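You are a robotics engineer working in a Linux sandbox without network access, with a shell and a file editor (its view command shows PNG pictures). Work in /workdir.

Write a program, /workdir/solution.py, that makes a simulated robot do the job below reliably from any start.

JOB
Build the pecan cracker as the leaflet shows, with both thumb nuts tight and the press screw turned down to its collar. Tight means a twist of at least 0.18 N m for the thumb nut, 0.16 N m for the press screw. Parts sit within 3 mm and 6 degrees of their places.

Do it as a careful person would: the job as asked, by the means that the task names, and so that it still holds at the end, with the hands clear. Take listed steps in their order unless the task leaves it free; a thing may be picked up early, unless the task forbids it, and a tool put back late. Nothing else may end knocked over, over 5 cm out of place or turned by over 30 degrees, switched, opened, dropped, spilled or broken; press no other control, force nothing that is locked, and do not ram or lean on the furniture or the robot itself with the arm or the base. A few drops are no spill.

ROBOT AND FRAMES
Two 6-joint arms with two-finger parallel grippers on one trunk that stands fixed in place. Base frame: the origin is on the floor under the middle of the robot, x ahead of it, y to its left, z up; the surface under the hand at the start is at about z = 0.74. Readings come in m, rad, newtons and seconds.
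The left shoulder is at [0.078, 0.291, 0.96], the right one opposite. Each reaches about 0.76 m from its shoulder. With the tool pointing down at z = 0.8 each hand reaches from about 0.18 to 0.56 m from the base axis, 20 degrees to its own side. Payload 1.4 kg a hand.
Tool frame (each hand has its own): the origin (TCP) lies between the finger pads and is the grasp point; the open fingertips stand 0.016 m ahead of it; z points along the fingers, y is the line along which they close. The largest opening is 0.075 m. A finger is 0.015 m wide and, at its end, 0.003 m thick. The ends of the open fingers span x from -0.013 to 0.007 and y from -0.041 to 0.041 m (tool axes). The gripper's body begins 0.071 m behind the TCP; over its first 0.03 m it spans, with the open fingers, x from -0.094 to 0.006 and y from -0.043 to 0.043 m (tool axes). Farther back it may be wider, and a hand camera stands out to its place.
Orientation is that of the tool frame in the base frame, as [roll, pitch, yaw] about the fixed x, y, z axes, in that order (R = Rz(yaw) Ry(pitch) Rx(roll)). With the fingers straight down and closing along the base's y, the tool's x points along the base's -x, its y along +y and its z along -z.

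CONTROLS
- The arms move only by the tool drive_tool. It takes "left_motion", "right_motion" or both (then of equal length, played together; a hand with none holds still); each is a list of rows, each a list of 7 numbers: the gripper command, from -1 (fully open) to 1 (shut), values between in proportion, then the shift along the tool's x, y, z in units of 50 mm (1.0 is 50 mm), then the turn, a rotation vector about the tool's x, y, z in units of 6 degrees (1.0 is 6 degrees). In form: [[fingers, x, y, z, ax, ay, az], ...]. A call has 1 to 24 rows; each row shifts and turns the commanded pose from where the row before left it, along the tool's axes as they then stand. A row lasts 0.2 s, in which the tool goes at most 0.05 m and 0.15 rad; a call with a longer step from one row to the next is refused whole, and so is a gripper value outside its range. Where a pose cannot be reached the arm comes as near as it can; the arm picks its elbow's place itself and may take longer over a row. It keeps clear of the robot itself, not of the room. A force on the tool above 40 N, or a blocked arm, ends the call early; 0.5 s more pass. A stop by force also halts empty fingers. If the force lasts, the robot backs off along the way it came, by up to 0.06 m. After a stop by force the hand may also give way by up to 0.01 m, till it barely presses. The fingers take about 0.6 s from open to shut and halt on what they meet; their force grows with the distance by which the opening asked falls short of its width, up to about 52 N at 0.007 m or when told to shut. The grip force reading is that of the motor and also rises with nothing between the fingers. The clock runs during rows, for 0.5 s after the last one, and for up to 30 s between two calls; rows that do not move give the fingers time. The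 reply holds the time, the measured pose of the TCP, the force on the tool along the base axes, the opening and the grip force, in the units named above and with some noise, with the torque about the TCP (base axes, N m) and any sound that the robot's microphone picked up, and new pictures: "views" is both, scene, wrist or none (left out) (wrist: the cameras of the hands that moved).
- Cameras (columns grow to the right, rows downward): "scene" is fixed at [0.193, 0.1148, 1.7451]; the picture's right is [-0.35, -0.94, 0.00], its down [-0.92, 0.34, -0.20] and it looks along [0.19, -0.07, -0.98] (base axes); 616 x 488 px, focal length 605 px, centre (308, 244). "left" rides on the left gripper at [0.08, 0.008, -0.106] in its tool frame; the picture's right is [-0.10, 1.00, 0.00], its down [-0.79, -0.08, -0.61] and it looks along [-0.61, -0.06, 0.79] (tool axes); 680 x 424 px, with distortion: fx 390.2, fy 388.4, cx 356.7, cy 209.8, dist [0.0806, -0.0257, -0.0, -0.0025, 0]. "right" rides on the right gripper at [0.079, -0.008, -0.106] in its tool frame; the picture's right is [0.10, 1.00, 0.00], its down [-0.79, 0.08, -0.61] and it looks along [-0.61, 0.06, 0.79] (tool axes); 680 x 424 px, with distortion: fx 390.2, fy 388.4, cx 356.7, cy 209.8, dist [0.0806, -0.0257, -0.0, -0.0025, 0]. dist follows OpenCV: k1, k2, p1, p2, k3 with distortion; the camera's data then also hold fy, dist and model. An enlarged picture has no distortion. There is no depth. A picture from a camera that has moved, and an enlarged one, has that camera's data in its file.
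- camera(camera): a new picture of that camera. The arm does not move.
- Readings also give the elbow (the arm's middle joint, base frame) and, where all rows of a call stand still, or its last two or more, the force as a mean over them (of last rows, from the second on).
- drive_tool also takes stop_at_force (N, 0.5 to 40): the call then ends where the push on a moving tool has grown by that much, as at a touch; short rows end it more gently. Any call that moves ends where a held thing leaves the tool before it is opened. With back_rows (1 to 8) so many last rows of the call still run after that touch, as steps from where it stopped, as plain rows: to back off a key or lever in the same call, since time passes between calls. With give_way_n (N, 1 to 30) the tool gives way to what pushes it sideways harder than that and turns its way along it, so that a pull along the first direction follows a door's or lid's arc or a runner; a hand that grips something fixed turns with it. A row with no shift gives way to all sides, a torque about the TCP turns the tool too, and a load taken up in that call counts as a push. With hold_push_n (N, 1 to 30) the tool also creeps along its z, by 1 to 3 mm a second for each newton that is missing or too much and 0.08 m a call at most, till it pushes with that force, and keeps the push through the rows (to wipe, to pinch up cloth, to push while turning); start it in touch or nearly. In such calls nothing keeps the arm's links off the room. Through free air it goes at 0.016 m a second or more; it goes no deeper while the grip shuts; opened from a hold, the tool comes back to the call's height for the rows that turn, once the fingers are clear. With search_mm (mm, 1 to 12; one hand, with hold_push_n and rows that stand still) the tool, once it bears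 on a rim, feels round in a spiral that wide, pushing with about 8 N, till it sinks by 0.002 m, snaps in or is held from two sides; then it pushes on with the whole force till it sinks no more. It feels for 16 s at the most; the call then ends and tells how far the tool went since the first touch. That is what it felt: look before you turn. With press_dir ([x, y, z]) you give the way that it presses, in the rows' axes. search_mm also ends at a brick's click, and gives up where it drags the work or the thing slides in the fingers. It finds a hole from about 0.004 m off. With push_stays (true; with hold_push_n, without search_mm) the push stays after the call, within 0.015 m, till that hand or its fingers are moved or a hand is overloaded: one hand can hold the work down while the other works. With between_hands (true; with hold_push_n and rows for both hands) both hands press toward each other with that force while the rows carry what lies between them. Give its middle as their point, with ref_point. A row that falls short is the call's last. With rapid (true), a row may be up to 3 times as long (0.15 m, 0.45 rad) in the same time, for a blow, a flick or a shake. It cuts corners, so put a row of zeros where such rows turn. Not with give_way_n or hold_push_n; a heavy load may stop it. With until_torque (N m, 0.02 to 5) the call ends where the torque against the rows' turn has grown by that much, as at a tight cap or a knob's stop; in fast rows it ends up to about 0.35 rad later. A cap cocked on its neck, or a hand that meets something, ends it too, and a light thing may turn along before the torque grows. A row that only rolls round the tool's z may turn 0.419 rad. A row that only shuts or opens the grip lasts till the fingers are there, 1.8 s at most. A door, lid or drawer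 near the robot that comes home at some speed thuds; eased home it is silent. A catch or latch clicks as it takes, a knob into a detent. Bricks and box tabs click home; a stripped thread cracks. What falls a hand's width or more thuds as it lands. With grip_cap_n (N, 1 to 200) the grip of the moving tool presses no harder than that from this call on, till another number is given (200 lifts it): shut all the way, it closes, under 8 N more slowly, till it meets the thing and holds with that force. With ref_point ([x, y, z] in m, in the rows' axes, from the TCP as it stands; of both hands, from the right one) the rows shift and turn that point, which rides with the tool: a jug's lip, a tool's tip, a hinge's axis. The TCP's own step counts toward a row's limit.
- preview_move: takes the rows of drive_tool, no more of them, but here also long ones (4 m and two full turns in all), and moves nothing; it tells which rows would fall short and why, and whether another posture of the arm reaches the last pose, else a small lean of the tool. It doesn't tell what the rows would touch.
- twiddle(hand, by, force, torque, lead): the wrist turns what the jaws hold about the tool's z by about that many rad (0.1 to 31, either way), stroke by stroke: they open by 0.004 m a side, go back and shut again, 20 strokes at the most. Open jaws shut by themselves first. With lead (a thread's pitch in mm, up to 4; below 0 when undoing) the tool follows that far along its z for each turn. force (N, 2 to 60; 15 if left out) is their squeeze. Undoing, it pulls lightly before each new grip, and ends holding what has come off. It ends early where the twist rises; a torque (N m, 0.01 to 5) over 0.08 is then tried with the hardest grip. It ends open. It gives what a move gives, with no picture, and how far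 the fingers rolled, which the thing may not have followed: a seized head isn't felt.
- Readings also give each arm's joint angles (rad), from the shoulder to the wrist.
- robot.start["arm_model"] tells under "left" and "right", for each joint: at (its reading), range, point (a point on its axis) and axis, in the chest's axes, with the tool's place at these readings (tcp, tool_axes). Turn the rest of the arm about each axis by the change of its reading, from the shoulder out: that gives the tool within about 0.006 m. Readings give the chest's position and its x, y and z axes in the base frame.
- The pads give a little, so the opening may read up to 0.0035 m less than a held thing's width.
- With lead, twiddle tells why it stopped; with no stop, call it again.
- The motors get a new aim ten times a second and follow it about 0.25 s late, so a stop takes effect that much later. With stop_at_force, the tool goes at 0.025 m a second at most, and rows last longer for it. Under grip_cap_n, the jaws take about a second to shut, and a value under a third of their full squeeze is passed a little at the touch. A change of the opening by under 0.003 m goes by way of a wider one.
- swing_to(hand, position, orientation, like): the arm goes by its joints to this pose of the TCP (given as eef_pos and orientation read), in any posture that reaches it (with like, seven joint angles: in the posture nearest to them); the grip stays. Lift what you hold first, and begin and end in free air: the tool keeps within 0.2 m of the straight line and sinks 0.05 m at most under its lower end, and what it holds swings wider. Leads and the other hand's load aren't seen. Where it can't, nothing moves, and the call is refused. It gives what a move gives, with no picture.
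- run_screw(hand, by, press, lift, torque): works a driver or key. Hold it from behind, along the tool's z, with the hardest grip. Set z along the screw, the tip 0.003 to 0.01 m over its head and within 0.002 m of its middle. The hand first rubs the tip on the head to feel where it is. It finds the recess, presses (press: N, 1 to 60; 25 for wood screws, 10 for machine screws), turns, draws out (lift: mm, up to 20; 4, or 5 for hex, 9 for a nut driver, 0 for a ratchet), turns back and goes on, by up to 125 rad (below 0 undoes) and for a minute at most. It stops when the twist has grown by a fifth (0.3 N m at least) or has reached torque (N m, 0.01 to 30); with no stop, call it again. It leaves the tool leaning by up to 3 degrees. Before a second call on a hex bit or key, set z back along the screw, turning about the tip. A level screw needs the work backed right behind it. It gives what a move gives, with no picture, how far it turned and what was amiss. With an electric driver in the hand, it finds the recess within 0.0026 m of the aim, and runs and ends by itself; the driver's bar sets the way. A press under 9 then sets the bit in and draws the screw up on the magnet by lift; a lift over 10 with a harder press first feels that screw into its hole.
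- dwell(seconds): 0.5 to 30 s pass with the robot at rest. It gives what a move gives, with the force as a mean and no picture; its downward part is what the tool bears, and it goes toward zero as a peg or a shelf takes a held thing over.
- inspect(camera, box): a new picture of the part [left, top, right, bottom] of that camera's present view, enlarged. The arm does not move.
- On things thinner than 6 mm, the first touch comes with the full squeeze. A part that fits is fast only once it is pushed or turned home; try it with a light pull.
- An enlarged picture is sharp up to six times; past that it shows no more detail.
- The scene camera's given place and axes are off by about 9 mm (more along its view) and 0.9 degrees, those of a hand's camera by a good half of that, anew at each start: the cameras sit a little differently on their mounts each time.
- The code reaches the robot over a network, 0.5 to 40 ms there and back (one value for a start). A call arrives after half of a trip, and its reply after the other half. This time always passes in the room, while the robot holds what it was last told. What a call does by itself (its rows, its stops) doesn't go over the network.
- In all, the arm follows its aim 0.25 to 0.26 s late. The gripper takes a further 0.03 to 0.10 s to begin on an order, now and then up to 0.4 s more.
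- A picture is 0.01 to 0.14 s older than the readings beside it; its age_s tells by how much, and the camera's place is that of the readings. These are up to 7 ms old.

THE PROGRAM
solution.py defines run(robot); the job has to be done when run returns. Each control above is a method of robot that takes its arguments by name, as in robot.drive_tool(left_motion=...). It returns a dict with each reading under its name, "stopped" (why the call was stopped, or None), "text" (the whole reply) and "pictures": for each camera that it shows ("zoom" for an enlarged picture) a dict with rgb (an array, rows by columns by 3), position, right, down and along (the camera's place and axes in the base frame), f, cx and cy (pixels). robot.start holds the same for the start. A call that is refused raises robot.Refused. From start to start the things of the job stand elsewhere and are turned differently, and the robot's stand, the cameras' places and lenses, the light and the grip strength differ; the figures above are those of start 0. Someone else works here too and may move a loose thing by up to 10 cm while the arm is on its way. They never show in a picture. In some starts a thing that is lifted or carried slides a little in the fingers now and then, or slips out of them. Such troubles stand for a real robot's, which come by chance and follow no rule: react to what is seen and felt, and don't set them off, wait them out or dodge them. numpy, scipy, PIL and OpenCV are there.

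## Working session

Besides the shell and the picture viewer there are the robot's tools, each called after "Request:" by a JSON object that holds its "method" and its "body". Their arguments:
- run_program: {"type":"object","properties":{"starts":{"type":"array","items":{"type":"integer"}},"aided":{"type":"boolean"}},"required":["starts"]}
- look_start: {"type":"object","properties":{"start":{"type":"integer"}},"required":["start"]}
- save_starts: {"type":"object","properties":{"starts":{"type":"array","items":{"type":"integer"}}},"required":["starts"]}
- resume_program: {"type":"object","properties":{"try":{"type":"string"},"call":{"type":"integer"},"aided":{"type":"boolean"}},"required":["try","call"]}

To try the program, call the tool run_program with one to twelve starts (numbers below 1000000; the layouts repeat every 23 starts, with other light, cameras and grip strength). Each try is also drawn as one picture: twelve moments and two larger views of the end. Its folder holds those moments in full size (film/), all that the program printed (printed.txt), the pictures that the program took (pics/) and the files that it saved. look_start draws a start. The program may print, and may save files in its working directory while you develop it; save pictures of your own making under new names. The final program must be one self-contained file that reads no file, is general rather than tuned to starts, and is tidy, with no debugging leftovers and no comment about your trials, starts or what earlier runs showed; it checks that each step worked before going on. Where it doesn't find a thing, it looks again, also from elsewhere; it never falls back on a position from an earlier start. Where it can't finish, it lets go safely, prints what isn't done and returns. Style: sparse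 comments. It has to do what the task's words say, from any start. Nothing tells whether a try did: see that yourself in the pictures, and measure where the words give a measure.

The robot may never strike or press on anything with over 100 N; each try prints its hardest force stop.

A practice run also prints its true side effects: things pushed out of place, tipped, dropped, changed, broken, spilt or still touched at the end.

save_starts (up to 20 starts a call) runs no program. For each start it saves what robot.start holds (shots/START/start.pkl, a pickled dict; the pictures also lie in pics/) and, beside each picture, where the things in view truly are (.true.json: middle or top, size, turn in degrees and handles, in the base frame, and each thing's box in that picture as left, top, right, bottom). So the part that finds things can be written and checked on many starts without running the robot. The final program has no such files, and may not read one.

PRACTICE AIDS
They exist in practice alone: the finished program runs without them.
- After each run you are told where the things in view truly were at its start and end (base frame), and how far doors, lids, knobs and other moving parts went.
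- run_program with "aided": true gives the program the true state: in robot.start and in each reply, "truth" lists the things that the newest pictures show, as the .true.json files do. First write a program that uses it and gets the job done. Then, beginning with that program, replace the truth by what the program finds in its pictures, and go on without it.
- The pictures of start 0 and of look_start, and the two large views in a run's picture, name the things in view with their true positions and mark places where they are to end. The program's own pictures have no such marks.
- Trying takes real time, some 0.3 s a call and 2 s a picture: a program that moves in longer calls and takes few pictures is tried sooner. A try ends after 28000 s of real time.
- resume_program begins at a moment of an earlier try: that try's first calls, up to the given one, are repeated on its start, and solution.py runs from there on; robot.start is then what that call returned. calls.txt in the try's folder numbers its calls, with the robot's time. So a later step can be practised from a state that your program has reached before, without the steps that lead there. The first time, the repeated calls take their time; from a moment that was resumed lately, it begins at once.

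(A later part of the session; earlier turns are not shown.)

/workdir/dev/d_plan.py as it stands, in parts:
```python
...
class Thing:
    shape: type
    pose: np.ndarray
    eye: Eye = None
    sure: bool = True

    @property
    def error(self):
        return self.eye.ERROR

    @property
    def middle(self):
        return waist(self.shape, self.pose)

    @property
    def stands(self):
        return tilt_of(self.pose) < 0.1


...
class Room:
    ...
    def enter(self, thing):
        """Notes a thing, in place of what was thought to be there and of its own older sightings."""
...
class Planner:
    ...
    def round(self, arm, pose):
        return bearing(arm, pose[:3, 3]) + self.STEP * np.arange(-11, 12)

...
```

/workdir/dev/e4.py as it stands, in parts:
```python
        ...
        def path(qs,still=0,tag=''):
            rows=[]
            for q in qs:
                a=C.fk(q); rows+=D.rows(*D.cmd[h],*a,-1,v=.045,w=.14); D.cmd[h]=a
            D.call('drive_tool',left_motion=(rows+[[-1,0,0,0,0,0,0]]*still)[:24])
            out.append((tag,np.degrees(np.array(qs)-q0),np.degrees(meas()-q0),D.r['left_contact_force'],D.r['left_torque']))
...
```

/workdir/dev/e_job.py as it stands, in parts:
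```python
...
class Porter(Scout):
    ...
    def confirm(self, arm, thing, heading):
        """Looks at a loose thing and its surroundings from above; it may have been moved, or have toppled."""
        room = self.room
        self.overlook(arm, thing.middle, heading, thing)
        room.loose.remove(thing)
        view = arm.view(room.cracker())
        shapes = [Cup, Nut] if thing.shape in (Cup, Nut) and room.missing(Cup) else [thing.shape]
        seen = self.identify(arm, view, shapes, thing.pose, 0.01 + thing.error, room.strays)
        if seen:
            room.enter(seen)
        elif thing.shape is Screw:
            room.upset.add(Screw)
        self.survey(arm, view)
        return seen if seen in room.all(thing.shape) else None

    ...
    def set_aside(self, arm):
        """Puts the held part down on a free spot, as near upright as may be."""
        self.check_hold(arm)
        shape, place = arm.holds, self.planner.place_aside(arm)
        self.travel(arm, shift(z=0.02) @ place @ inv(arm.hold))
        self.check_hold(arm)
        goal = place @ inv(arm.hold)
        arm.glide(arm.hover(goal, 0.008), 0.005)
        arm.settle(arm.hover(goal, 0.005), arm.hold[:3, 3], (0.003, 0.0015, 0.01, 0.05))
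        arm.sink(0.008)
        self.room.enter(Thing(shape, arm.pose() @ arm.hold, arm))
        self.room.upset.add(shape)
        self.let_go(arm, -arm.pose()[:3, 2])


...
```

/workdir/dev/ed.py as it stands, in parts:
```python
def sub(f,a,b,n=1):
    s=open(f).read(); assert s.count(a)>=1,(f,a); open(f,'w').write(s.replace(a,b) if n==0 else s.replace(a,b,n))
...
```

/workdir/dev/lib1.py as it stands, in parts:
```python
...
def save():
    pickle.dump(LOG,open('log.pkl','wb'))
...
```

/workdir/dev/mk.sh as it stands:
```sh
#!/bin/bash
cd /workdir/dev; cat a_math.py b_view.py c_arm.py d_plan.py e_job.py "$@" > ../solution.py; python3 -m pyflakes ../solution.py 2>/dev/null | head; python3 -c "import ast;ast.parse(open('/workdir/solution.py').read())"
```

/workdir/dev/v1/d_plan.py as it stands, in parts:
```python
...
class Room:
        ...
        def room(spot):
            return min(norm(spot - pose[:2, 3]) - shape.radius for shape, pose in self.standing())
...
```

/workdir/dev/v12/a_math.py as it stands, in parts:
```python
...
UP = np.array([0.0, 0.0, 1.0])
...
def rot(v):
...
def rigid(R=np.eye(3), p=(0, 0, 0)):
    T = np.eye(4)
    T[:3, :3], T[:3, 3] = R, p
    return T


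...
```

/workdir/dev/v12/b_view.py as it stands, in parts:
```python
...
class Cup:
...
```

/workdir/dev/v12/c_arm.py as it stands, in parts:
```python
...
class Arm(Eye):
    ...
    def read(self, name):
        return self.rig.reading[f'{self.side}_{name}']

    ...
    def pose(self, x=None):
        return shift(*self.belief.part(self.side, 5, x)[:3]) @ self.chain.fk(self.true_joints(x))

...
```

```bash
cd /workdir/dev; grep -n "class Cup" -A45 b_view.py; grep -n "def refine" -A25 b_view.py; grep -n "class Fit" -A22 b_view.py; grep -n "def hover" -A12 c_arm.py;  grep -n "def glide" -A25 c_arm.py
```

```text
257:class Cup:
258-    name, radius, height, period, TURNS = 'anvil cup', 0.014, 0.026, 0, (1, 1)
259-    WAIST, HOLD, WIDTH, ENDWISE, OPEN = 0.013, 0.014, 0.027, 0.022, 0.046
260-    TOUCH, REST, HOME, LEAD = 0.025, 0.018, 0.018, 0
261-    LIES = [(0, 1), (90, 12), (180, 1)]
262-    solids = [can(0.014, 0, 0.0255)]
263-
264-    @staticmethod
265-    def outline(o):
266-        rounding = 0.0009 * (1 - math.tan(math.atan2(norm(o.eye[:2]), abs(o.eye[2])) / 2)) + 0.00003
267-        o.ring((0.026 - rounding) * UP, 0.014, 48, YELLOW, -1, side=-1)
268-        o.ring(rounding * UP, 0.014, 48, YELLOW, -1, side=1)
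269-        o.flanks(np.zeros(3), 0.014, 0.002, 0.024, 12, YELLOW, -1)
270-        if o.fine:
271-            o.ring(0.026 * UP, 0.0111, 48, ANY, 0)
272-
273-
274-class Bridge:
275-    name, radius, height, period, TURNS = 'bridge', 0.078, 0.024, np.pi, (1, 1)
276-    WAIST, HOLD, WIDTH, ENDWISE, OPEN = 0.012, 0.0175, 0.0283, 0.024, 0.046
277-    TOUCH, REST, HOME, LEAD = 0.1165, 0.0905, 0.0905, 0
278-    BAR, LIES = 0.016, [(0, 11), (90, 18), (180, 11)]
279-    solids = [box(0.077, 0.015, 0, BAR), can(0.014, BAR, 0.024)]
280-
281-    @staticmethod
282-    def outline(o):
283-        o.rectangle(0.077, 0.01485, 0, Bridge.BAR, 36, RED, -1, side=-1)
284-        o.rectangle(0.077, 0.01485, 0, 0.0003, 36, RED, -1, 0.5, side=1)
285-        o.ring(0.0241 * UP, 0.0146, 36, YELLOW, -1, side=-1)
286-        for x in (-Base.POST, Base.POST):
287-            o.ring([x, 0, Bridge.BAR], 0.0047, 20, LIGHT, 1)
288-        if o.eye[2] < 0:
289-            for x, r in ((-Base.POST, 0.0047), (0, 0.0075), (Base.POST, 0.0047)):
290-                o.ring([x, 0, 0], r, 20, ANY, 0)
291-        if o.fine:
292-            o.rectangle(0.077, 0.01485, 0, Bridge.BAR, 36, ANY, 0, 0.7, side=1)
293-            o.ring(0.0241 * UP, 0.0146, 36, ANY, 0, side=1)
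294-            o.ring(0.0241 * UP, 0.008, 28, ANY, 0, 0.7)
295-
296-
297-class Bush:
298-    solids = Bridge.solids[1:]
299-
300-
301-class Post:
302-    """Where the base is gripped to draw it over the table."""
462:def refine(zoom, rough):
463-    """The best close fit, given some rough ones. A middling one is tried again from beside it."""
464-    best = {}
465-    for x, y in ((0, 0), (0, 1), (0, -1), (1, 0), (-1, 0)):
466-        for shape, fit in rough:
467-            start = shift(0.003 * x, 0.003 * y) @ fit.M
468-            fit = match(zoom, shape, start, fit.spread, (12, 8, 5, 3, 3), 0, fit.prior, shape.TURNS[1])
469-            best[shape] = max(fit, best.get(shape, fit), key=Fit.evidence)
470-        shape = max(best, key=lambda s: best[s].merit())
471-        if not 0.25 < best[shape].score < 0.75:
472-            break
473-    return shape, best[shape]
474-
475-
476-def in_line(eye, point, z):
477-    return eye + (point - eye) * (z - eye[2]) / (point[2] - eye[2])
478-
479-
480-def lies(shape, kinds, eye, point, yaw, level):
481-    """The poses in which a part may rest on a level so that an eye sees its waist in line with a point."""
482-    for tilt, ways in kinds:
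483-        for way in yaw + np.arange(ways) * 2 * np.pi / ways:
484-            pose = resting(shape, rz(way) @ rot([rad(tilt), 0, 0]), level * UP)
485-            yield shift(*in_line(eye, point, waist(shape, pose)[2]) - waist(shape, pose)) @ pose
486-
487-
392:class Fit:
393-    """Lays a shape's edges on a picture. M is its pose in the camera's frame."""
394-
395-    def __init__(self, view, M, shape, spread, reaches, prior=None):
396-        self.spread, self.prior = spread, M if prior is None else prior
397-        stiff = np.diag(1 / np.square(spread))
398-        for reach in reaches:
399-            near = [(other, inv(M) @ pose) for other, pose in view.blockers]
400-            edges = Edges(shape, inv(M)[:3, 3], reach <= 3, near)
401-            if len(edges.X) < 6:
402-                self.M, self.score, self.seen, self.info = M, 0.0, 0, np.zeros((6, 6))
403-                return
404-            uv, n, t, ok = edges.in_picture(view, M)
405-            off, strength = edges.seek(view, uv, n, t, reach)
406-            found, target = ok & (strength > 0.012), uv + off[:, None] * n
407-            trust, c = found * edges.weight * np.clip(strength / 0.04, 0, 1), max(0.5, reach / 4)
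408-            for power in (1, 1, 2, 2):
409-                P = apply(M, edges.X)
410-                uv = view.project(P)
411-                miss = np.sum((target - uv) * n, 1)
412-                pull = np.stack([np.sum((view.project(P + 1e-5 * a) - uv) * n, 1) / 1e-5 for a in M[:3, :3].T], 1)
413-                J = np.c_[pull, np.cross(edges.X, pull)]
414-                w = trust / (1 + (miss / c) ** 2) ** power / (2 * c) ** 2
343:    def hover(self, goal, height):
344-        """The pose from which the shoulder alone lowers the tool to `goal`."""
345-        way = self.chain.jacobian(self.true_joints(), goal[:3, 3])[:, 1]
346-        way *= height / way[2]
347-        return rigid(rot(way[3:]) @ goal[:3, :3], goal[:3, 3] + way[:3])
348-
349-    def sink(self, by):
350-        change = np.eye(6)[1] * -by / self.chain.jacobian(self.q)[2, 1]
351-        self.follow([self.q + change * s for s in np.arange(1, 6) / 5])
352-
353-    def feel_way_in(self):
354-        """Lets the robot press down and feel round, for a part that has caught on an edge."""
355-        self.anchor()
276:    def glide(self, goal, step=0.02, start=None, force=(0, 0, 0)):
277-        """Moves the tool in a straight line."""
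278-        start = self.pose() if start is None else start
279-        way = gap(goal, start)
280-        n = math.ceil(max(norm(way[:3]) / step, norm(way[3:]) / min(0.12, 8 * step), 1))
281-        self.trace([rigid(rot(way[3:] * s) @ start[:3, :3], start[:3, 3] + way[:3] * s)
282-                    for s in np.arange(1, n + 1) / n], force)
283-
284-    def route(self, *stations):
285-        """The joints' way from station to station, without sagging between them."""
286-        path = []
287-        for start, goal in zip(stations, stations[1:]):
288-            n = math.ceil(np.abs((goal - start) / [0.08, 0.08, 0.1, 0.1, 0.1, 0.1]).max()) + 3
289-            low, high = (self.chain.fk(q)[2, 3] for q in (start, goal))
290-            for s in (1 - np.cos(np.pi * np.arange(1, n + 1) / n)) / 2:
291-                q = start + (goal - start) * s
292-                q[1] += max(low + (high - low) * s - self.chain.fk(q)[2, 3], 0) / self.chain.jacobian(q)[2, 1]
293-                path.append(q)
294-        return path
295-
296-    def swing(self, *stations):
297-        """Moves through the stations, and learns the joints' friction from where it ends."""
298-        start, goal = (self.q, *stations)[-2:]
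299-        if self.follow(self.route(self.q, *stations)):
300-            short = np.clip((goal - self.q) / self.strain(goal), -rad(0.5), rad(0.5))
301-            for j in np.flatnonzero(np.abs(goal - start) > rad(4)):
```

```bash
cd /workdir/dev; cp ../solution.py clean_v13a.py; python3 - <<'E'
exec(open('ed.py').read())
sub('d_plan.py', """    sure: bool = True
""", """    sure: bool = True
    laid: bool = False
""")
sub('e_job.py', """        if seen:
            room.enter(seen)
        elif thing.shape is Screw:""", """        if seen:
            # The two ends of a lying cup look much alike; it points the way it was laid.
            if thing.laid and seen.shape is Cup and seen.pose[:2, 2] @ thing.pose[:2, 2] < -0.5:
                seen.pose = seen.pose @ rigid(rot([np.pi, 0, 0]), Cup.height * UP)
            room.enter(seen)
        elif thing.shape is Screw:""")
sub('e_job.py', "self.room.enter(Thing(shape, arm.pose() @ arm.hold, arm))", "self.room.enter(Thing(shape, arm.pose() @ arm.hold, arm, laid=True))")
E
./mk.sh; awk 'length>125' ../solution.py; grep -n "def rigid" -A8 a_math.py; grep -n "^def rot" -A8 a_math.py; grep -n "def spun" -A6 a_math.py; grep -n "STEP" b_view.py; grep -n "def trace" -A22 c_arm.py; cd ..; python3 -c "
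import solution as s, numpy as np
print(s.rigid(s.rot([np.pi,0,0]), s.Cup.height*s.UP).round(3))"
```

```text
47:def rigid(R=np.eye(3), p=(0, 0, 0)):
48-    T = np.eye(4)
49-    T[:3, :3], T[:3, 3] = R, p
50-    return T
51-
52-
53-def shift(x=0.0, y=0.0, z=0.0):
54-    return rigid(p=(x, y, z))
55-
30:def rot(v):
31-    x, y, z = v
32-    a = math.sqrt(x * x + y * y + z * z)
33-    K = np.array([[0, -z, y], [z, 0, -x], [-y, x, 0.0]])
34-    if a < 1e-9:
35-        return np.eye(3) + K
36-    return np.eye(3) + math.sin(a) / a * K + (1 - math.cos(a)) / a ** 2 * K @ K
37-
38-
39:def rotvec(R):
40-    return Rotation.from_matrix(R).as_rotvec()
41-
42-
43-def rz(a):
44-    return rot([0, 0, a])
45-
46-
47-def rigid(R=np.eye(3), p=(0, 0, 0)):
98:def spun(T, pivot, by):
99-    """T turned about the upright line through a point."""
100-    return rigid(rz(by), pivot - rz(by) @ pivot) @ T
101-
102-
103-def hand_axes(heading, pitch=0.0, side=0.0):
104-    """Fingers down, the camera facing `heading`; pitch swings the fingers that way."""
230:    WAIST, PLATE, POST, SHOULDER, STEP = 0.016, 0.018, 0.06, 0.0905, 0.1065
270:    def trace(self, poses, force=(0, 0, 0), **stops):
271-        path = [self.solve(T, 0.01) for T in poses]
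272-        if any(q is None for q in path):
273-            raise Trouble(f'the way is out of reach of the {self.side} arm')
274-        return self.follow(path, force, **stops)
275-
276-    def glide(self, goal, step=0.02, start=None, force=(0, 0, 0)):
277-        """Moves the tool in a straight line."""
278-        start = self.pose() if start is None else start
279-        way = gap(goal, start)
280-        n = math.ceil(max(norm(way[:3]) / step, norm(way[3:]) / min(0.12, 8 * step), 1))
281-        self.trace([rigid(rot(way[3:] * s) @ start[:3, :3], start[:3, 3] + way[:3] * s)
282-                    for s in np.arange(1, n + 1) / n], force)
283-
284-    def route(self, *stations):
285-        """The joints' way from station to station, without sagging between them."""
286-        path = []
287-        for start, goal in zip(stations, stations[1:]):
288-            n = math.ceil(np.abs((goal - start) / [0.08, 0.08, 0.1, 0.1, 0.1, 0.1]).max()) + 3
289-            low, high = (self.chain.fk(q)[2, 3] for q in (start, goal))
290-            for s in (1 - np.cos(np.pi * np.arange(1, n + 1) / n)) / 2:
291-                q = start + (goal - start) * s
292-                q[1] += max(low + (high - low) * s - self.chain.fk(q)[2, 3], 0) / self.chain.jacobian(q)[2, 1]
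[[ 1.     0.     0.     0.   ]
 [ 0.    -1.    -0.     0.   ]
 [ 0.     0.    -1.     0.026]
 [ 0.     0.     0.     1.   ]]
```

Request:
{"method": "run_program", "body": {"starts": [52,58,59,60]}}

```text
start 52: the program ran to its end; ended at 1453 s after 860 calls; force stops 0; side effects: none; picture: runs/053_start52/film.png
truly, at the start (base frame, m): cracker base middle [0.497, 0.086, 0.798], turned 57.0 degrees; anvil cup middle [0.357, 0.019, 0.753], turned 15.0 degrees; cracker bridge middle [0.424, 0.336, 0.752], turned -83.0 degrees; thumb nut middle [0.315, 0.086, 0.748], turned -169.0 degrees; thumb nut middle [0.599, -0.059, 0.748], turned 93.0 degrees; press screw middle [0.429, -0.219, 0.777], turned -178.0 degrees; oak block middle [0.505, -0.14, 0.76], turned -90.0 degrees
truly, at the end (base frame, m): cracker base middle [0.497, 0.087, 0.798], turned 57.0 degrees; anvil cup middle [0.496, 0.087, 0.771], turned 42.0 degrees; cracker bridge middle [0.497, 0.087, 0.843], turned -123.0 degrees; thumb nut middle [0.464, 0.036, 0.855], turned -62.0 degrees; thumb nut middle [0.529, 0.137, 0.855], turned 115.0 degrees; press screw middle [0.497, 0.087, 0.857], turned -110.0 degrees
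Setback: the left arm was stopped in row 15 (left hand): the held thing left the tool; the commanded pose is now the measured one
Setback: the left arm was stopped in row 20 (left hand): the held thing left the tool; the commanded pose is now the measured one
Setback: the thumb nut does not slide home
Setback: the right arm was stopped in row 6 (right hand): the held thing left the tool; the commanded pose is now the measured one

start 58: the program ran to its end; ended at 1132 s after 681 calls; force stops 0; side effects: none; picture: runs/053_start58/film.png
truly, at the start (base frame, m): cracker base middle [0.351, 0.16, 0.798], turned -86.0 degrees; anvil cup middle [0.254, 0.237, 0.753], turned -121.0 degrees; cracker bridge middle [0.313, 0.461, 0.752], turned -160.0 degrees; thumb nut middle [0.321, -0.149, 0.748], turned -152.0 degrees; thumb nut middle [0.488, 0.147, 0.748], turned 20.0 degrees; press screw middle [0.515, 0.079, 0.777], turned -62.0 degrees; oak block middle [0.455, -0.09, 0.76], turned -90.0 degrees; cracker leaflet middle [0.685, 0.223, 0.873], turned -92.0 degrees
truly, at the end (base frame, m): cracker base middle [0.35, 0.16, 0.798], turned -86.0 degrees; anvil cup middle [0.35, 0.161, 0.771], turned -119.0 degrees; cracker bridge middle [0.35, 0.16, 0.843], turned 94.0 degrees; thumb nut middle [0.354, 0.101, 0.855], turned -41.0 degrees; thumb nut middle [0.346, 0.22, 0.855], turned 3.0 degrees; press screw middle [0.35, 0.16, 0.857], turned -26.0 degrees

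start 59: the program ran to its end; ended at 1768 s after 1109 calls; force stops 0; side effects: none; picture: runs/053_start59/film.png
truly, at the start (base frame, m): cracker base middle [0.48, 0.186, 0.798], turned 144.0 degrees; anvil cup middle [0.421, 0.012, 0.753], turned -164.0 degrees; cracker bridge middle [0.52, 0.333, 0.752], turned 19.0 degrees; thumb nut middle [0.346, -0.035, 0.748], turned 77.0 degrees; thumb nut middle [0.575, -0.032, 0.748], turned -68.0 degrees; press screw middle [0.52, -0.105, 0.777], turned 35.0 degrees; oak block middle [0.505, -0.19, 0.76], turned -90.0 degrees; cracker leaflet middle [0.75, 0.205, 0.873], turned -82.0 degrees
truly, at the end (base frame, m): cracker base middle [0.48, 0.186, 0.798], turned 144.0 degrees; anvil cup middle [0.48, 0.187, 0.771], turned 168.0 degrees; cracker bridge middle [0.48, 0.186, 0.843], turned 144.0 degrees; thumb nut middle [0.432, 0.222, 0.855], turned -146.0 degrees; thumb nut middle [0.529, 0.151, 0.855], turned 7.0 degrees; press screw middle [0.48, 0.186, 0.857], turned 164.0 degrees
Setback: the left arm was stopped in row 3 (left hand): the held thing left the tool; the commanded pose is now the measured one
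Setback: the anvil cup is not where it was
Setback: the left arm was stopped in row 1 (left hand): the held thing left the tool; the commanded pose is now the measured one
Setback: the left arm was stopped in row 3 (left hand): the held thing left the tool; the commanded pose is now the measured one
Setback: the left arm was stopped in row 8 (left hand): the held thing left the tool; the commanded pose is now the measured one

start 60: the program ran to its end; ended at 1140 s after 682 calls; force stops 0; side effects: none; picture: runs/053_start60/film.png
truly, at the start (base frame, m): cracker base middle [0.286, -0.112, 0.798], turned 156.0 degrees; anvil cup middle [0.263, 0.096, 0.753], turned -120.0 degrees; cracker bridge middle [0.462, 0.084, 0.752], turned -170.0 degrees; thumb nut middle [0.51, -0.318, 0.748], turned -129.0 degrees; thumb nut middle [0.498, 0.005, 0.748], turned 19.0 degrees; press screw middle [0.341, 0.024, 0.777], turned 173.0 degrees; oak block middle [0.405, -0.24, 0.76], turned -90.0 degrees; cracker leaflet middle [0.715, 0.131, 0.873], turned -87.0 degrees
truly, at the end (base frame, m): cracker base middle [0.286, -0.112, 0.798], turned 156.0 degrees; anvil cup middle [0.286, -0.113, 0.771], turned -151.0 degrees; cracker bridge middle [0.286, -0.112, 0.843], turned 156.0 degrees; thumb nut middle [0.341, -0.137, 0.855], turned -21.0 degrees; thumb nut middle [0.231, -0.088, 0.855], turned 111.0 degrees; press screw middle [0.286, -0.112, 0.857], turned -92.0 degrees; oak block middle [0.405, -0.24, 0.76], turned -90.0 degrees; gilded pecan sprig middle [0.562, 0.656, 0.786], turned -90.0 degrees
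```

Request:
{"method": "run_program", "body": {"starts": [61,62,64,65,66,67]}}

```text
start 61: the program ran to its end; ended at 1227 s after 730 calls; force stops 0; side effects: none; picture: runs/054_start61/film.png
truly, at the start (base frame, m): cracker base middle [0.439, -0.026, 0.798], turned 84.0 degrees; anvil cup middle [0.416, 0.189, 0.753], turned 113.0 degrees; cracker bridge middle [0.318, 0.385, 0.752], turned -24.0 degrees; thumb nut middle [0.333, 0.202, 0.748], turned 85.0 degrees; thumb nut middle [0.338, -0.051, 0.748], turned -149.0 degrees; press screw middle [0.481, -0.244, 0.777], turned -24.0 degrees; oak block middle [0.466, -0.194, 0.76], turned -93.0 degrees; cracker leaflet middle [0.663, 0.173, 0.873], turned -103.0 degrees
truly, at the end (base frame, m): cracker base middle [0.438, -0.026, 0.798], turned 84.0 degrees; anvil cup middle [0.438, -0.026, 0.771], turned 110.0 degrees; cracker bridge middle [0.439, -0.025, 0.843], turned -96.0 degrees; thumb nut middle [0.445, 0.034, 0.855], turned 133.0 degrees; thumb nut middle [0.432, -0.086, 0.855], turned -167.0 degrees; press screw middle [0.439, -0.025, 0.857], turned 87.0 degrees; oak block middle [0.466, -0.194, 0.76], turned -93.0 degrees; berry sprig middle [0.538, 0.706, 0.786], turned -90.0 degrees

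start 62: the program ran to its end; ended at 1311 s after 773 calls; force stops 0; side effects: none; picture: runs/054_start62/film.png
truly, at the start (base frame, m): cracker base middle [0.453, 0.049, 0.798], turned -110.0 degrees; anvil cup middle [0.283, -0.022, 0.753], turned 152.0 degrees; cracker bridge middle [0.443, 0.292, 0.752], turned 48.0 degrees; thumb nut middle [0.362, -0.366, 0.748], turned 64.0 degrees; thumb nut middle [0.277, -0.267, 0.748], turned 92.0 degrees; press screw middle [0.559, -0.168, 0.777], turned -94.0 degrees; oak block middle [0.455, -0.29, 0.76], turned -90.0 degrees; cracker leaflet middle [0.728, 0.137, 0.873], turned -80.0 degrees
truly, at the end (base frame, m): cracker base middle [0.452, 0.049, 0.798], turned -110.0 degrees; anvil cup middle [0.452, 0.049, 0.771], turned -156.0 degrees; cracker bridge middle [0.452, 0.048, 0.843], turned 70.0 degrees; thumb nut middle [0.472, 0.105, 0.855], turned -112.0 degrees; thumb nut middle [0.432, -0.008, 0.855], turned 133.0 degrees; press screw middle [0.452, 0.048, 0.857], turned 60.0 degrees; oak block middle [0.455, -0.29, 0.76], turned -90.0 degrees

start 64: the program ran to its end; ended at 1300 s after 785 calls; force stops 0; side effects: none; picture: runs/054_start64/film.png
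truly, at the start (base frame, m): cracker base middle [0.38, 0.038, 0.798], turned -149.0 degrees; anvil cup middle [0.318, -0.161, 0.753], turned -8.0 degrees; cracker bridge middle [0.322, 0.223, 0.752], turned 80.0 degrees; thumb nut middle [0.503, -0.128, 0.748], turned -58.0 degrees; thumb nut middle [0.563, -0.166, 0.748], turned -85.0 degrees; press screw middle [0.311, -0.249, 0.777], turned -160.0 degrees; oak block middle [0.455, -0.24, 0.76], turned -90.0 degrees; cracker leaflet middle [0.666, 0.19, 0.873], turned -84.0 degrees
truly, at the end (base frame, m): cracker base middle [0.38, 0.038, 0.798], turned -148.0 degrees; anvil cup middle [0.38, 0.038, 0.771], turned 72.0 degrees; cracker bridge middle [0.379, 0.038, 0.843], turned 32.0 degrees; thumb nut middle [0.329, 0.006, 0.855], turned 16.0 degrees; thumb nut middle [0.431, 0.07, 0.855], turned 3.0 degrees; press screw middle [0.379, 0.038, 0.857], turned -92.0 degrees; oak block middle [0.455, -0.24, 0.76], turned -90.0 degrees
Setback: the anvil cup is not where it was
Setback: the thread of the thumb nut has not taken

start 65: the program ran to its end; ended at 1444 s after 862 calls; force stops 0; side effects: none; picture: runs/054_start65/film.png
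truly, at the start (base frame, m): cracker base middle [0.472, -0.098, 0.798], turned 6.0 degrees; anvil cup middle [0.372, 0.035, 0.753], turned -58.0 degrees; cracker bridge middle [0.37, 0.237, 0.752], turned 176.0 degrees; thumb nut middle [0.413, -0.219, 0.748], turned 124.0 degrees; thumb nut middle [0.303, -0.172, 0.748], turned -179.0 degrees; press screw middle [0.32, -0.348, 0.777], turned -150.0 degrees; oak block middle [0.455, -0.29, 0.76], turned -90.0 degrees
truly, at the end (base frame, m): cracker base middle [0.472, -0.098, 0.798], turned 6.0 degrees; anvil cup middle [0.472, -0.099, 0.771], turned -86.0 degrees; cracker bridge middle [0.471, -0.098, 0.843], turned -174.0 degrees; thumb nut middle [0.412, -0.105, 0.855], turned -78.0 degrees; thumb nut middle [0.532, -0.091, 0.855], turned -158.0 degrees; press screw middle [0.471, -0.098, 0.857], turned -14.0 degrees; oak block middle [0.455, -0.29, 0.76], turned -90.0 degrees; berry sprig middle [0.538, 0.606, 0.786], turned -90.0 degrees
Setback: the anvil cup is not where it was
Setback: the bridge does not line up

start 66: the program ran to its end; ended at 1501 s after 865 calls; force stops 0; side effects: none; picture: runs/054_start66/film.png
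truly, at the start (base frame, m): cracker base middle [0.485, 0.107, 0.798], turned -178.0 degrees; anvil cup middle [0.3, -0.017, 0.753], turned 11.0 degrees; cracker bridge middle [0.338, 0.331, 0.752], turned -34.0 degrees; thumb nut middle [0.25, 0.17, 0.748], turned 85.0 degrees; thumb nut middle [0.31, 0.143, 0.748], turned 126.0 degrees; press screw middle [0.359, -0.159, 0.777], turned -87.0 degrees; oak block middle [0.455, -0.19, 0.76], turned -90.0 degrees
truly, at the end (base frame, m): cracker base middle [0.485, 0.107, 0.798], turned -179.0 degrees; anvil cup middle [0.485, 0.108, 0.771], turned -9.0 degrees; cracker bridge middle [0.484, 0.108, 0.843], turned -179.0 degrees; thumb nut middle [0.545, 0.109, 0.855], turned -178.0 degrees; thumb nut middle [0.425, 0.106, 0.855], turned -127.0 degrees; press screw middle [0.484, 0.108, 0.857], turned 136.0 degrees; oak block middle [0.455, -0.19, 0.76], turned -90.0 degrees; berry sprig middle [0.538, 0.706, 0.786], turned -90.0 degrees
Setback: the press screw is not where it was

start 67: the program ran to its end; ended at 1200 s after 716 calls; force stops 0; side effects: none; picture: runs/054_start67/film.png
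truly, at the start (base frame, m): cracker base middle [0.339, -0.026, 0.798], turned -37.0 degrees; anvil cup middle [0.524, 0.254, 0.753], turned -160.0 degrees; cracker bridge middle [0.334, 0.261, 0.752], turned 8.0 degrees; thumb nut middle [0.445, 0.138, 0.748], turned 89.0 degrees; thumb nut middle [0.511, -0.079, 0.748], turned -57.0 degrees; press screw middle [0.534, 0.035, 0.777], turned -47.0 degrees; oak block middle [0.455, -0.24, 0.76], turned -90.0 degrees
truly, at the end (base frame, m): cracker base middle [0.339, -0.026, 0.798], turned -38.0 degrees; anvil cup middle [0.339, -0.026, 0.771], turned 135.0 degrees; cracker bridge middle [0.339, -0.026, 0.843], turned -37.0 degrees; thumb nut middle [0.291, 0.011, 0.855], turned 165.0 degrees; thumb nut middle [0.386, -0.063, 0.855], turned 28.0 degrees; press screw middle [0.339, -0.026, 0.857], turned 5.0 degrees; oak block middle [0.455, -0.24, 0.76], turned -90.0 degrees; berry sprig middle [0.538, 0.656, 0.786], turned -90.0 degrees
```

```bash
cd /workdir; ls runs/053_start59 runs/054_start64; head -c 900 runs/053_start59/calls.txt; echo; tail -n 22 runs/053_start59/calls.txt | cut -c1-260; echo; grep -n "open(\|truth\|pickle\|\.save\|imwrite\|print(" solution.py; grep -n "^import\|^from" solution.py; grep -n "#" solution.py; awk 'length>125' solution.py | wc -l; grep -c "Not done" runs/053_*/printed.txt runs/054_*/printed.txt
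```

```text
runs/053_start59:
calls.txt
film
film.png
pics
printed.txt
solution.py

runs/054_start64:
calls.txt
film
film.png
pics
printed.txt
solution.py
1 0.8 s swing_to
2 1.5 s swing_to
3 5.2 s drive_tool
4 5.9 s swing_to
5 8.9 s drive_tool
6 9.6 s swing_to
7 9.6 s camera
8 9.7 s inspect
9 9.8 s camera
10 9.9 s inspect
11 10.0 s inspect
12 10.1 s inspect
13 10.6 s inspect
14 15.0 s drive_tool
15 15.7 s swing_to
16 15.7 s camera
17 18.6 s drive_tool
18 19.3 s swing_to
19 19.3 s camera
20 22.4 s drive_tool
21 23.1 s swing_to
22 23.1 s camera
23 26.4 s drive_tool
24 27.1 s swing_to
25 27.1 s camera
26 27.3 s inspect
27 27.5 s inspect
28 31.7 s drive_tool
29 32.5 s swing_to
30 32.5 s camera
31 32.6 s inspect
32 32.7 s inspect
33 35.3 s drive_tool
34 36.1 s swing_to
35 36.1 s camera
36 39.3 s drive_tool
37 40.1 s swing_to
38 40.1 s camera
39 43.5 s drive_tool
40 44.3 s swing_to
41 44.3 s camera
42 44.5 s inspect
43 49.0 s drive_tool
44 49.7 s swing_to
45 55.0 s drive_tool
46 58.0 s drive_tool
47 58.7 s swing_to
48 58.7 s camera
49 61.5 s dri
1088 1735.3 s drive_tool
1089 1736.5 s drive_tool
1090 1739.0 s drive_tool
1091 1744.1 s drive_tool
1092 1744.9 s swing_to
1093 1746.0 s drive_tool
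1094 1746.0 s camera
1095 1746.2 s inspect
1096 1751.7 s drive_tool
1097 1752.4 s drive_tool
1098 1754.0 s drive_tool
1099 1755.1 s drive_tool
1100 1756.2 s drive_tool
1101 1757.3 s drive_tool
1102 1758.1 s swing_to
1103 1759.2 s drive_tool
1104 1761.3 s drive_tool
1105 1761.3 s camera
1106 1761.6 s inspect
1107 1762.8 s drive_tool
1108 1767.6 s drive_tool
1109 1768.3 s swing_to

2185:            print(f'Setback: {trouble}')
2208:            print('Not done: ' + ', '.join(step[0] for step in self.todo))
2:import contextlib
3:import functools
4:import itertools
5:import math
6:from dataclasses import dataclass
8:import cv2
9:import numpy as np
10:from scipy.spatial.transform import Rotation
28:# ---------------------------------------------------------------- rigid motions
164:# ---------------------------------------------------------------- pictures
244:# ---------------------------------------------------------------- shapes of the parts
412:# For each loose part: WAIST is the height of its middle and HOLD that of the fingertips on it; WIDTH, ENDWISE and OPEN
413:# are gripper openings; TOUCH, REST and HOME are its heights over the table when it first meets the cracker, when it has
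414:# slid on and when it is home. LIES are the tilts in which it may come to rest, each with a number of directions;
415:# on the cracker it may also lean.
745:# ---------------------------------------------------------------- what the pictures have told
826:# ---------------------------------------------------------------- cameras and arms
1135:# ---------------------------------------------------------------- the room and the choice of grips
1551:# ---------------------------------------------------------------- finding things
1561:    # Survey stations: x, y, z, heading, pitch. The right arm takes their mirror images.
1565:    # Calibration views of the base: turn, pitch, side lean.
1789:# ---------------------------------------------------------------- taking and putting down
1807:            # The two ends of a lying cup look much alike; it points the way it was laid.
1939:# ---------------------------------------------------------------- the job
0
runs/053_start52/printed.txt:0
runs/053_start58/printed.txt:0
runs/053_start59/printed.txt:0
runs/053_start60/printed.txt:0
runs/054_start61/printed.txt:0
runs/054_start62/printed.txt:0
runs/054_start64/printed.txt:0
runs/054_start65/printed.txt:0
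runs/054_start66/printed.txt:0
runs/054_start67/printed.txt:0
```

View /workdir/runs/053_start59/film.png

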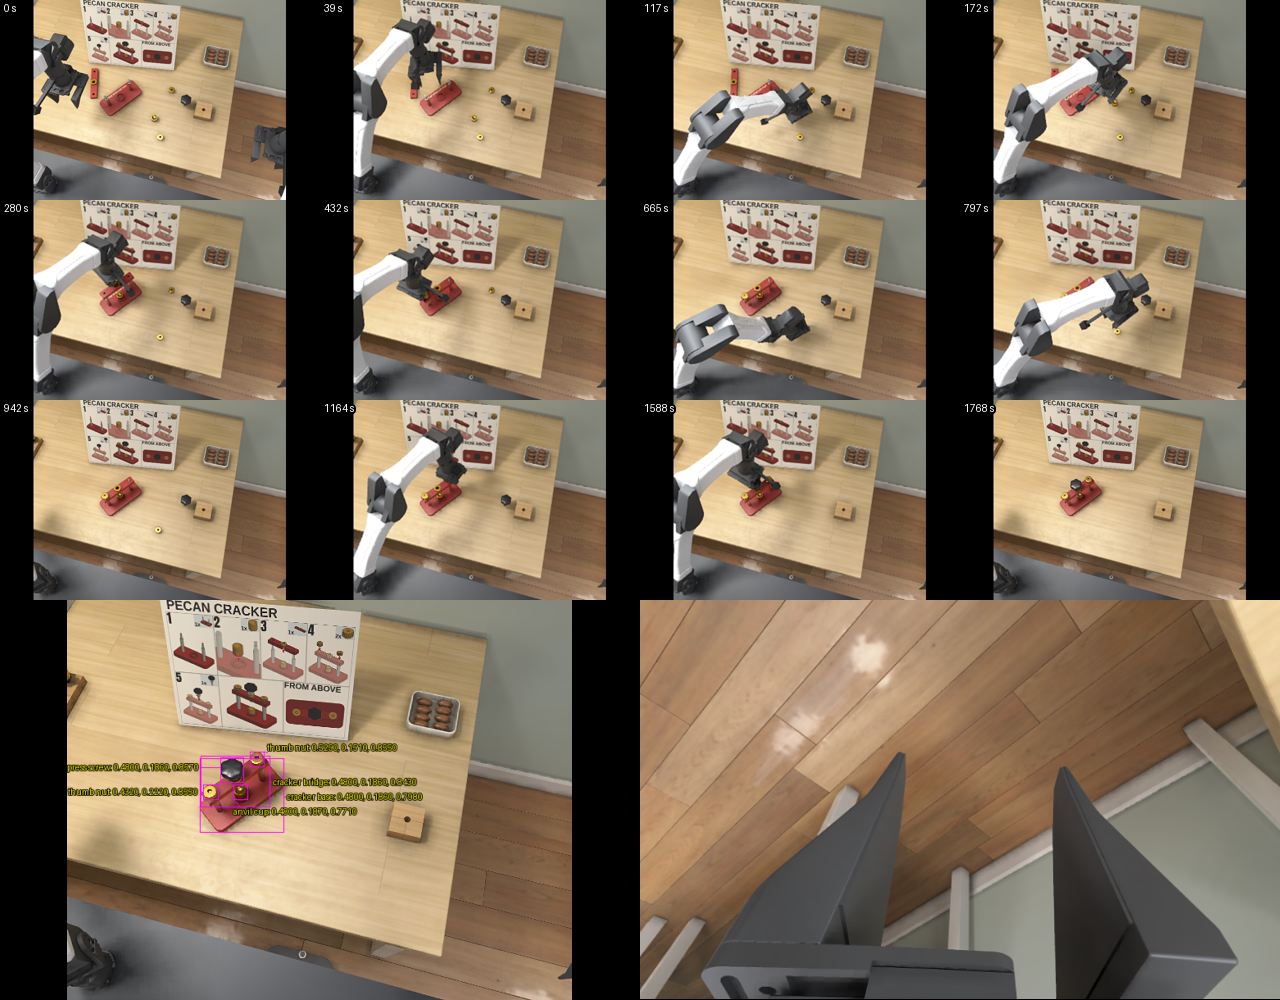

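View /workdir/runs/053_start52/film.png

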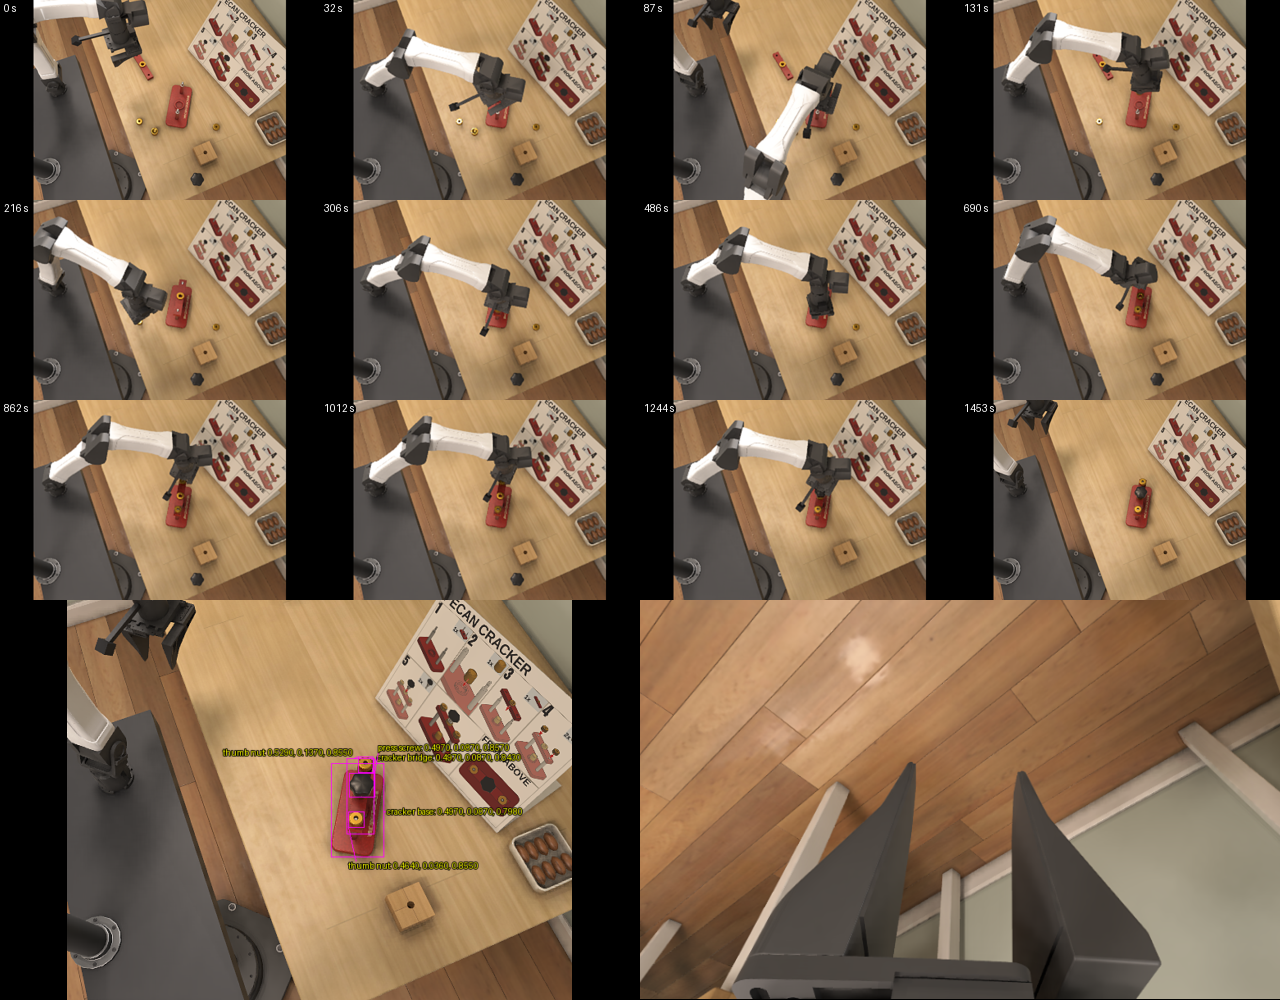

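```bash
cd /workdir; cmp solution.py runs/054_start67/solution.py && cmp solution.py runs/053_start52/solution.py && echo same; ls runs/053_start59/film | head -20; ls runs/053_start59/pics | grep -c png; ls runs/053_start59/pics | grep -v json | head -90 | tr '\n' ' '; echo; ls runs/053_start52/pics | grep -v json | head -90 | tr '\n' ' '; cat dev/mont.py
```

```text
same
00_0s.png
01_39s.png
02_117s.png
03_172s.png
04_280s.png
05_432s.png
06_665s.png
07_797s.png
08_942s.png
09_1164s.png
10_1588s.png
11_1768s.png
255
000_left.png 000_right.png 000_scene.png 008_scene.png 009_zoom.png 010_scene.png 011_zoom.png 012_zoom.png 013_zoom.png 014_zoom.png 018_left.png 021_left.png 025_left.png 028_left.png 029_zoom.png 030_zoom.png 034_left.png 035_zoom.png 037_zoom.png 040_left.png 044_left.png 047_left.png 048_zoom.png 057_right.png 061_right.png 066_right.png 071_right.png 075_right.png 085_left.png 086_zoom.png 096_left.png 097_zoom.png 1000_left.png 1001_zoom.png 100_left.png 1011_left.png 1012_left.png 1013_zoom.png 1018_left.png 101_zoom.png 1020_left.png 1021_zoom.png 1022_left.png 1026_left.png 1030_left.png 1047_left.png 1052_left.png 1053_zoom.png 1062_left.png 1063_zoom.png 1094_left.png 1095_zoom.png 1125_left.png 1126_zoom.png 1141_left.png 1142_zoom.png 1158_left.png 1159_zoom.png 1169_left.png 116_scene.png 1170_zoom.png 117_zoom.png 118_zoom.png 123_left.png 124_zoom.png 125_zoom.png 134_left.png 141_scene.png 142_zoom.png 143_zoom.png 147_left.png 148_zoom.png 157_left.png 158_zoom.png 161_left.png 162_zoom.png 172_left.png 173_left.png 174_zoom.png 179_left.png 182_left.png 183_left.png 189_left.png 200_left.png 201_zoom.png 207_left.png 208_zoom.png 209_zoom.png 218_left.png 219_zoom.png 
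000_left.png 000_right.png 000_scene.png 008_scene.png 009_zoom.png 010_scene.png 011_zoom.png 012_zoom.png 013_zoom.png 017_left.png 020_left.png 024_left.png 027_left.png 028_zoom.png 029_zoom.png 033_left.png 036_left.png 037_zoom.png 041_left.png 044_left.png 052_right.png 056_right.png 059_right.png 063_right.png 068_right.png 069_zoom.png 073_right.png 074_zoom.png 077_right.png 078_zoom.png 082_right.png 092_left.png 093_zoom.png 101_left.png 102_zoom.png 104_left.png 105_zoom.png 116_left.png 117_left.png 118_zoom.png 123_left.png 125_left.png 126_zoom.png 127_left.png 132_left.png 143_left.png 144_zoom.png 149_left.png 150_zoom.png 158_left.png 159_zoom.png 161_left.png 162_zoom.png 174_left.png 175_left.png 176_zoom.png 181_left.png 183_left.png 184_zoom.png 185_left.png 188_left.png 199_left.png 200_zoom.png 205_left.png 206_zoom.png 207_zoom.png 208_zoom.png 215_left.png 216_zoom.png 219_left.png 220_zoom.png 229_left.png 230_left.png 231_zoom.png 235_left.png 237_left.png 238_zoom.png 239_left.png 244_left.png 263_left.png 267_left.png 268_zoom.png 276_left.png 277_zoom.png 305_left.png 306_zoom.png 333_left.png 334_zoom.png 348_left.png 349_zoom.png import sys
from PIL import Image, ImageDraw
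out=sys.argv[1]; cols=int(sys.argv[2]); sc=float(sys.argv[3]); fs=sys.argv[4:]
ims=[Image.open(f).convert('RGB') for f in fs]
w=int(max(i.width for i in ims)*sc); h=int(max(i.height for i in ims)*sc)
rows=(len(ims)+cols-1)//cols
M=Image.new('RGB',(w*cols,h*rows))
for k,(i,f) in enumerate(zip(ims,fs)):
    i=i.resize((int(i.width*sc),int(i.height*sc)),Image.LANCZOS) if sc!=1 else i
    ImageDraw.Draw(i).text((3,3),f.split('/')[-1],fill=(0,255,255))
    M.paste(i,(k%cols*w,k//cols*h))
M.save(out)
```

```bash
cd /workdir; python3 - <<'E'
import glob,os
from PIL import Image, ImageDraw
runs=sorted(glob.glob('runs/053_*')+glob.glob('runs/054_*'))
S=140;N=11
M=Image.new('RGB',(S*N,S*len(runs)))
for r,run in enumerate(runs):
    fs=sorted(glob.glob(run+'/pics/*_zoom.png'),key=lambda f:int(os.path.basename(f).split('_')[0]))
    lo=140 if '59' in run else 90
    fs=[f for f in fs if int(os.path.basename(f).split('_')[0])>=lo][:N]
    for k,f in enumerate(fs):
        i=Image.open(f).convert('RGB'); i.thumbnail((S,S))
        ImageDraw.Draw(i).text((2,2),run[-2:]+':'+os.path.basename(f).split('_')[0],fill=(0,255,255))
        M.paste(i,(k*S,r*S))
M.save('/tmp/cups.png')
E
```

```text
(no output)
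```

View /tmp/cups.png

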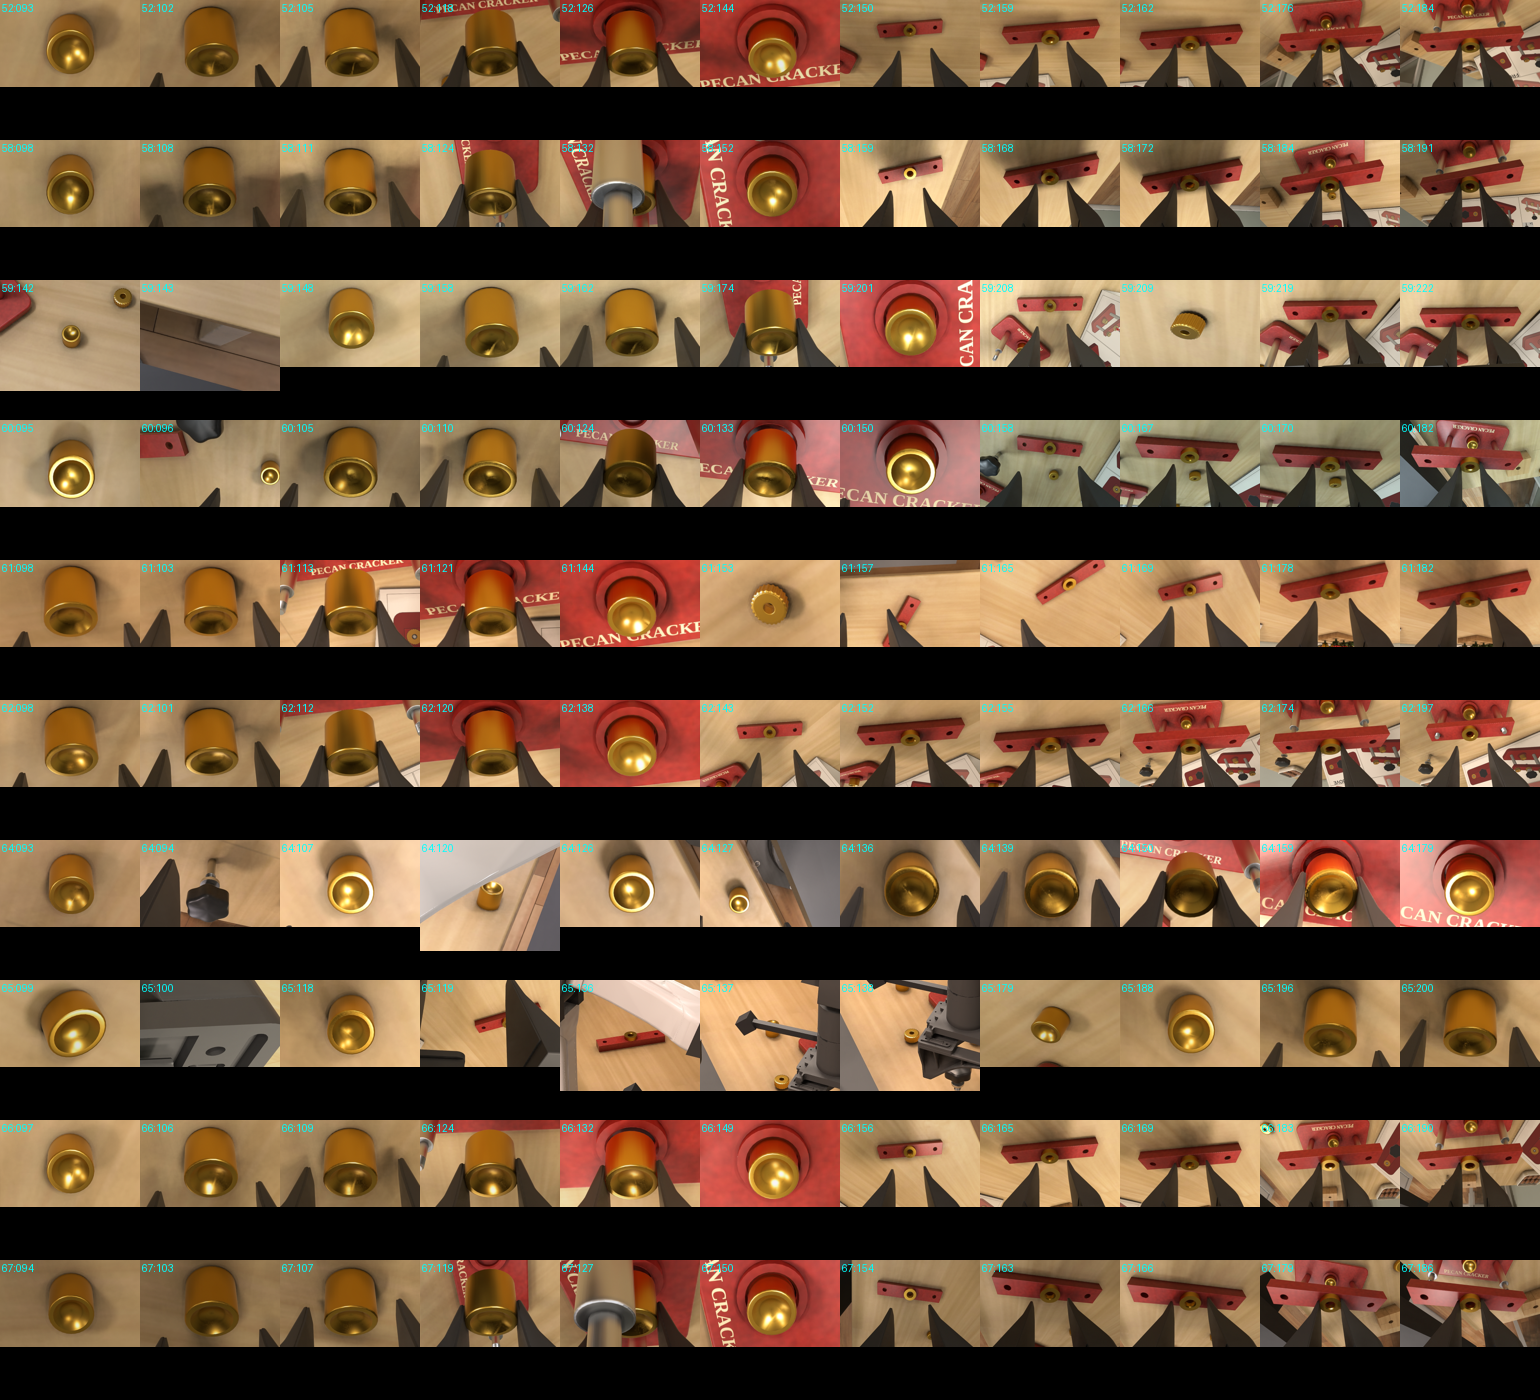

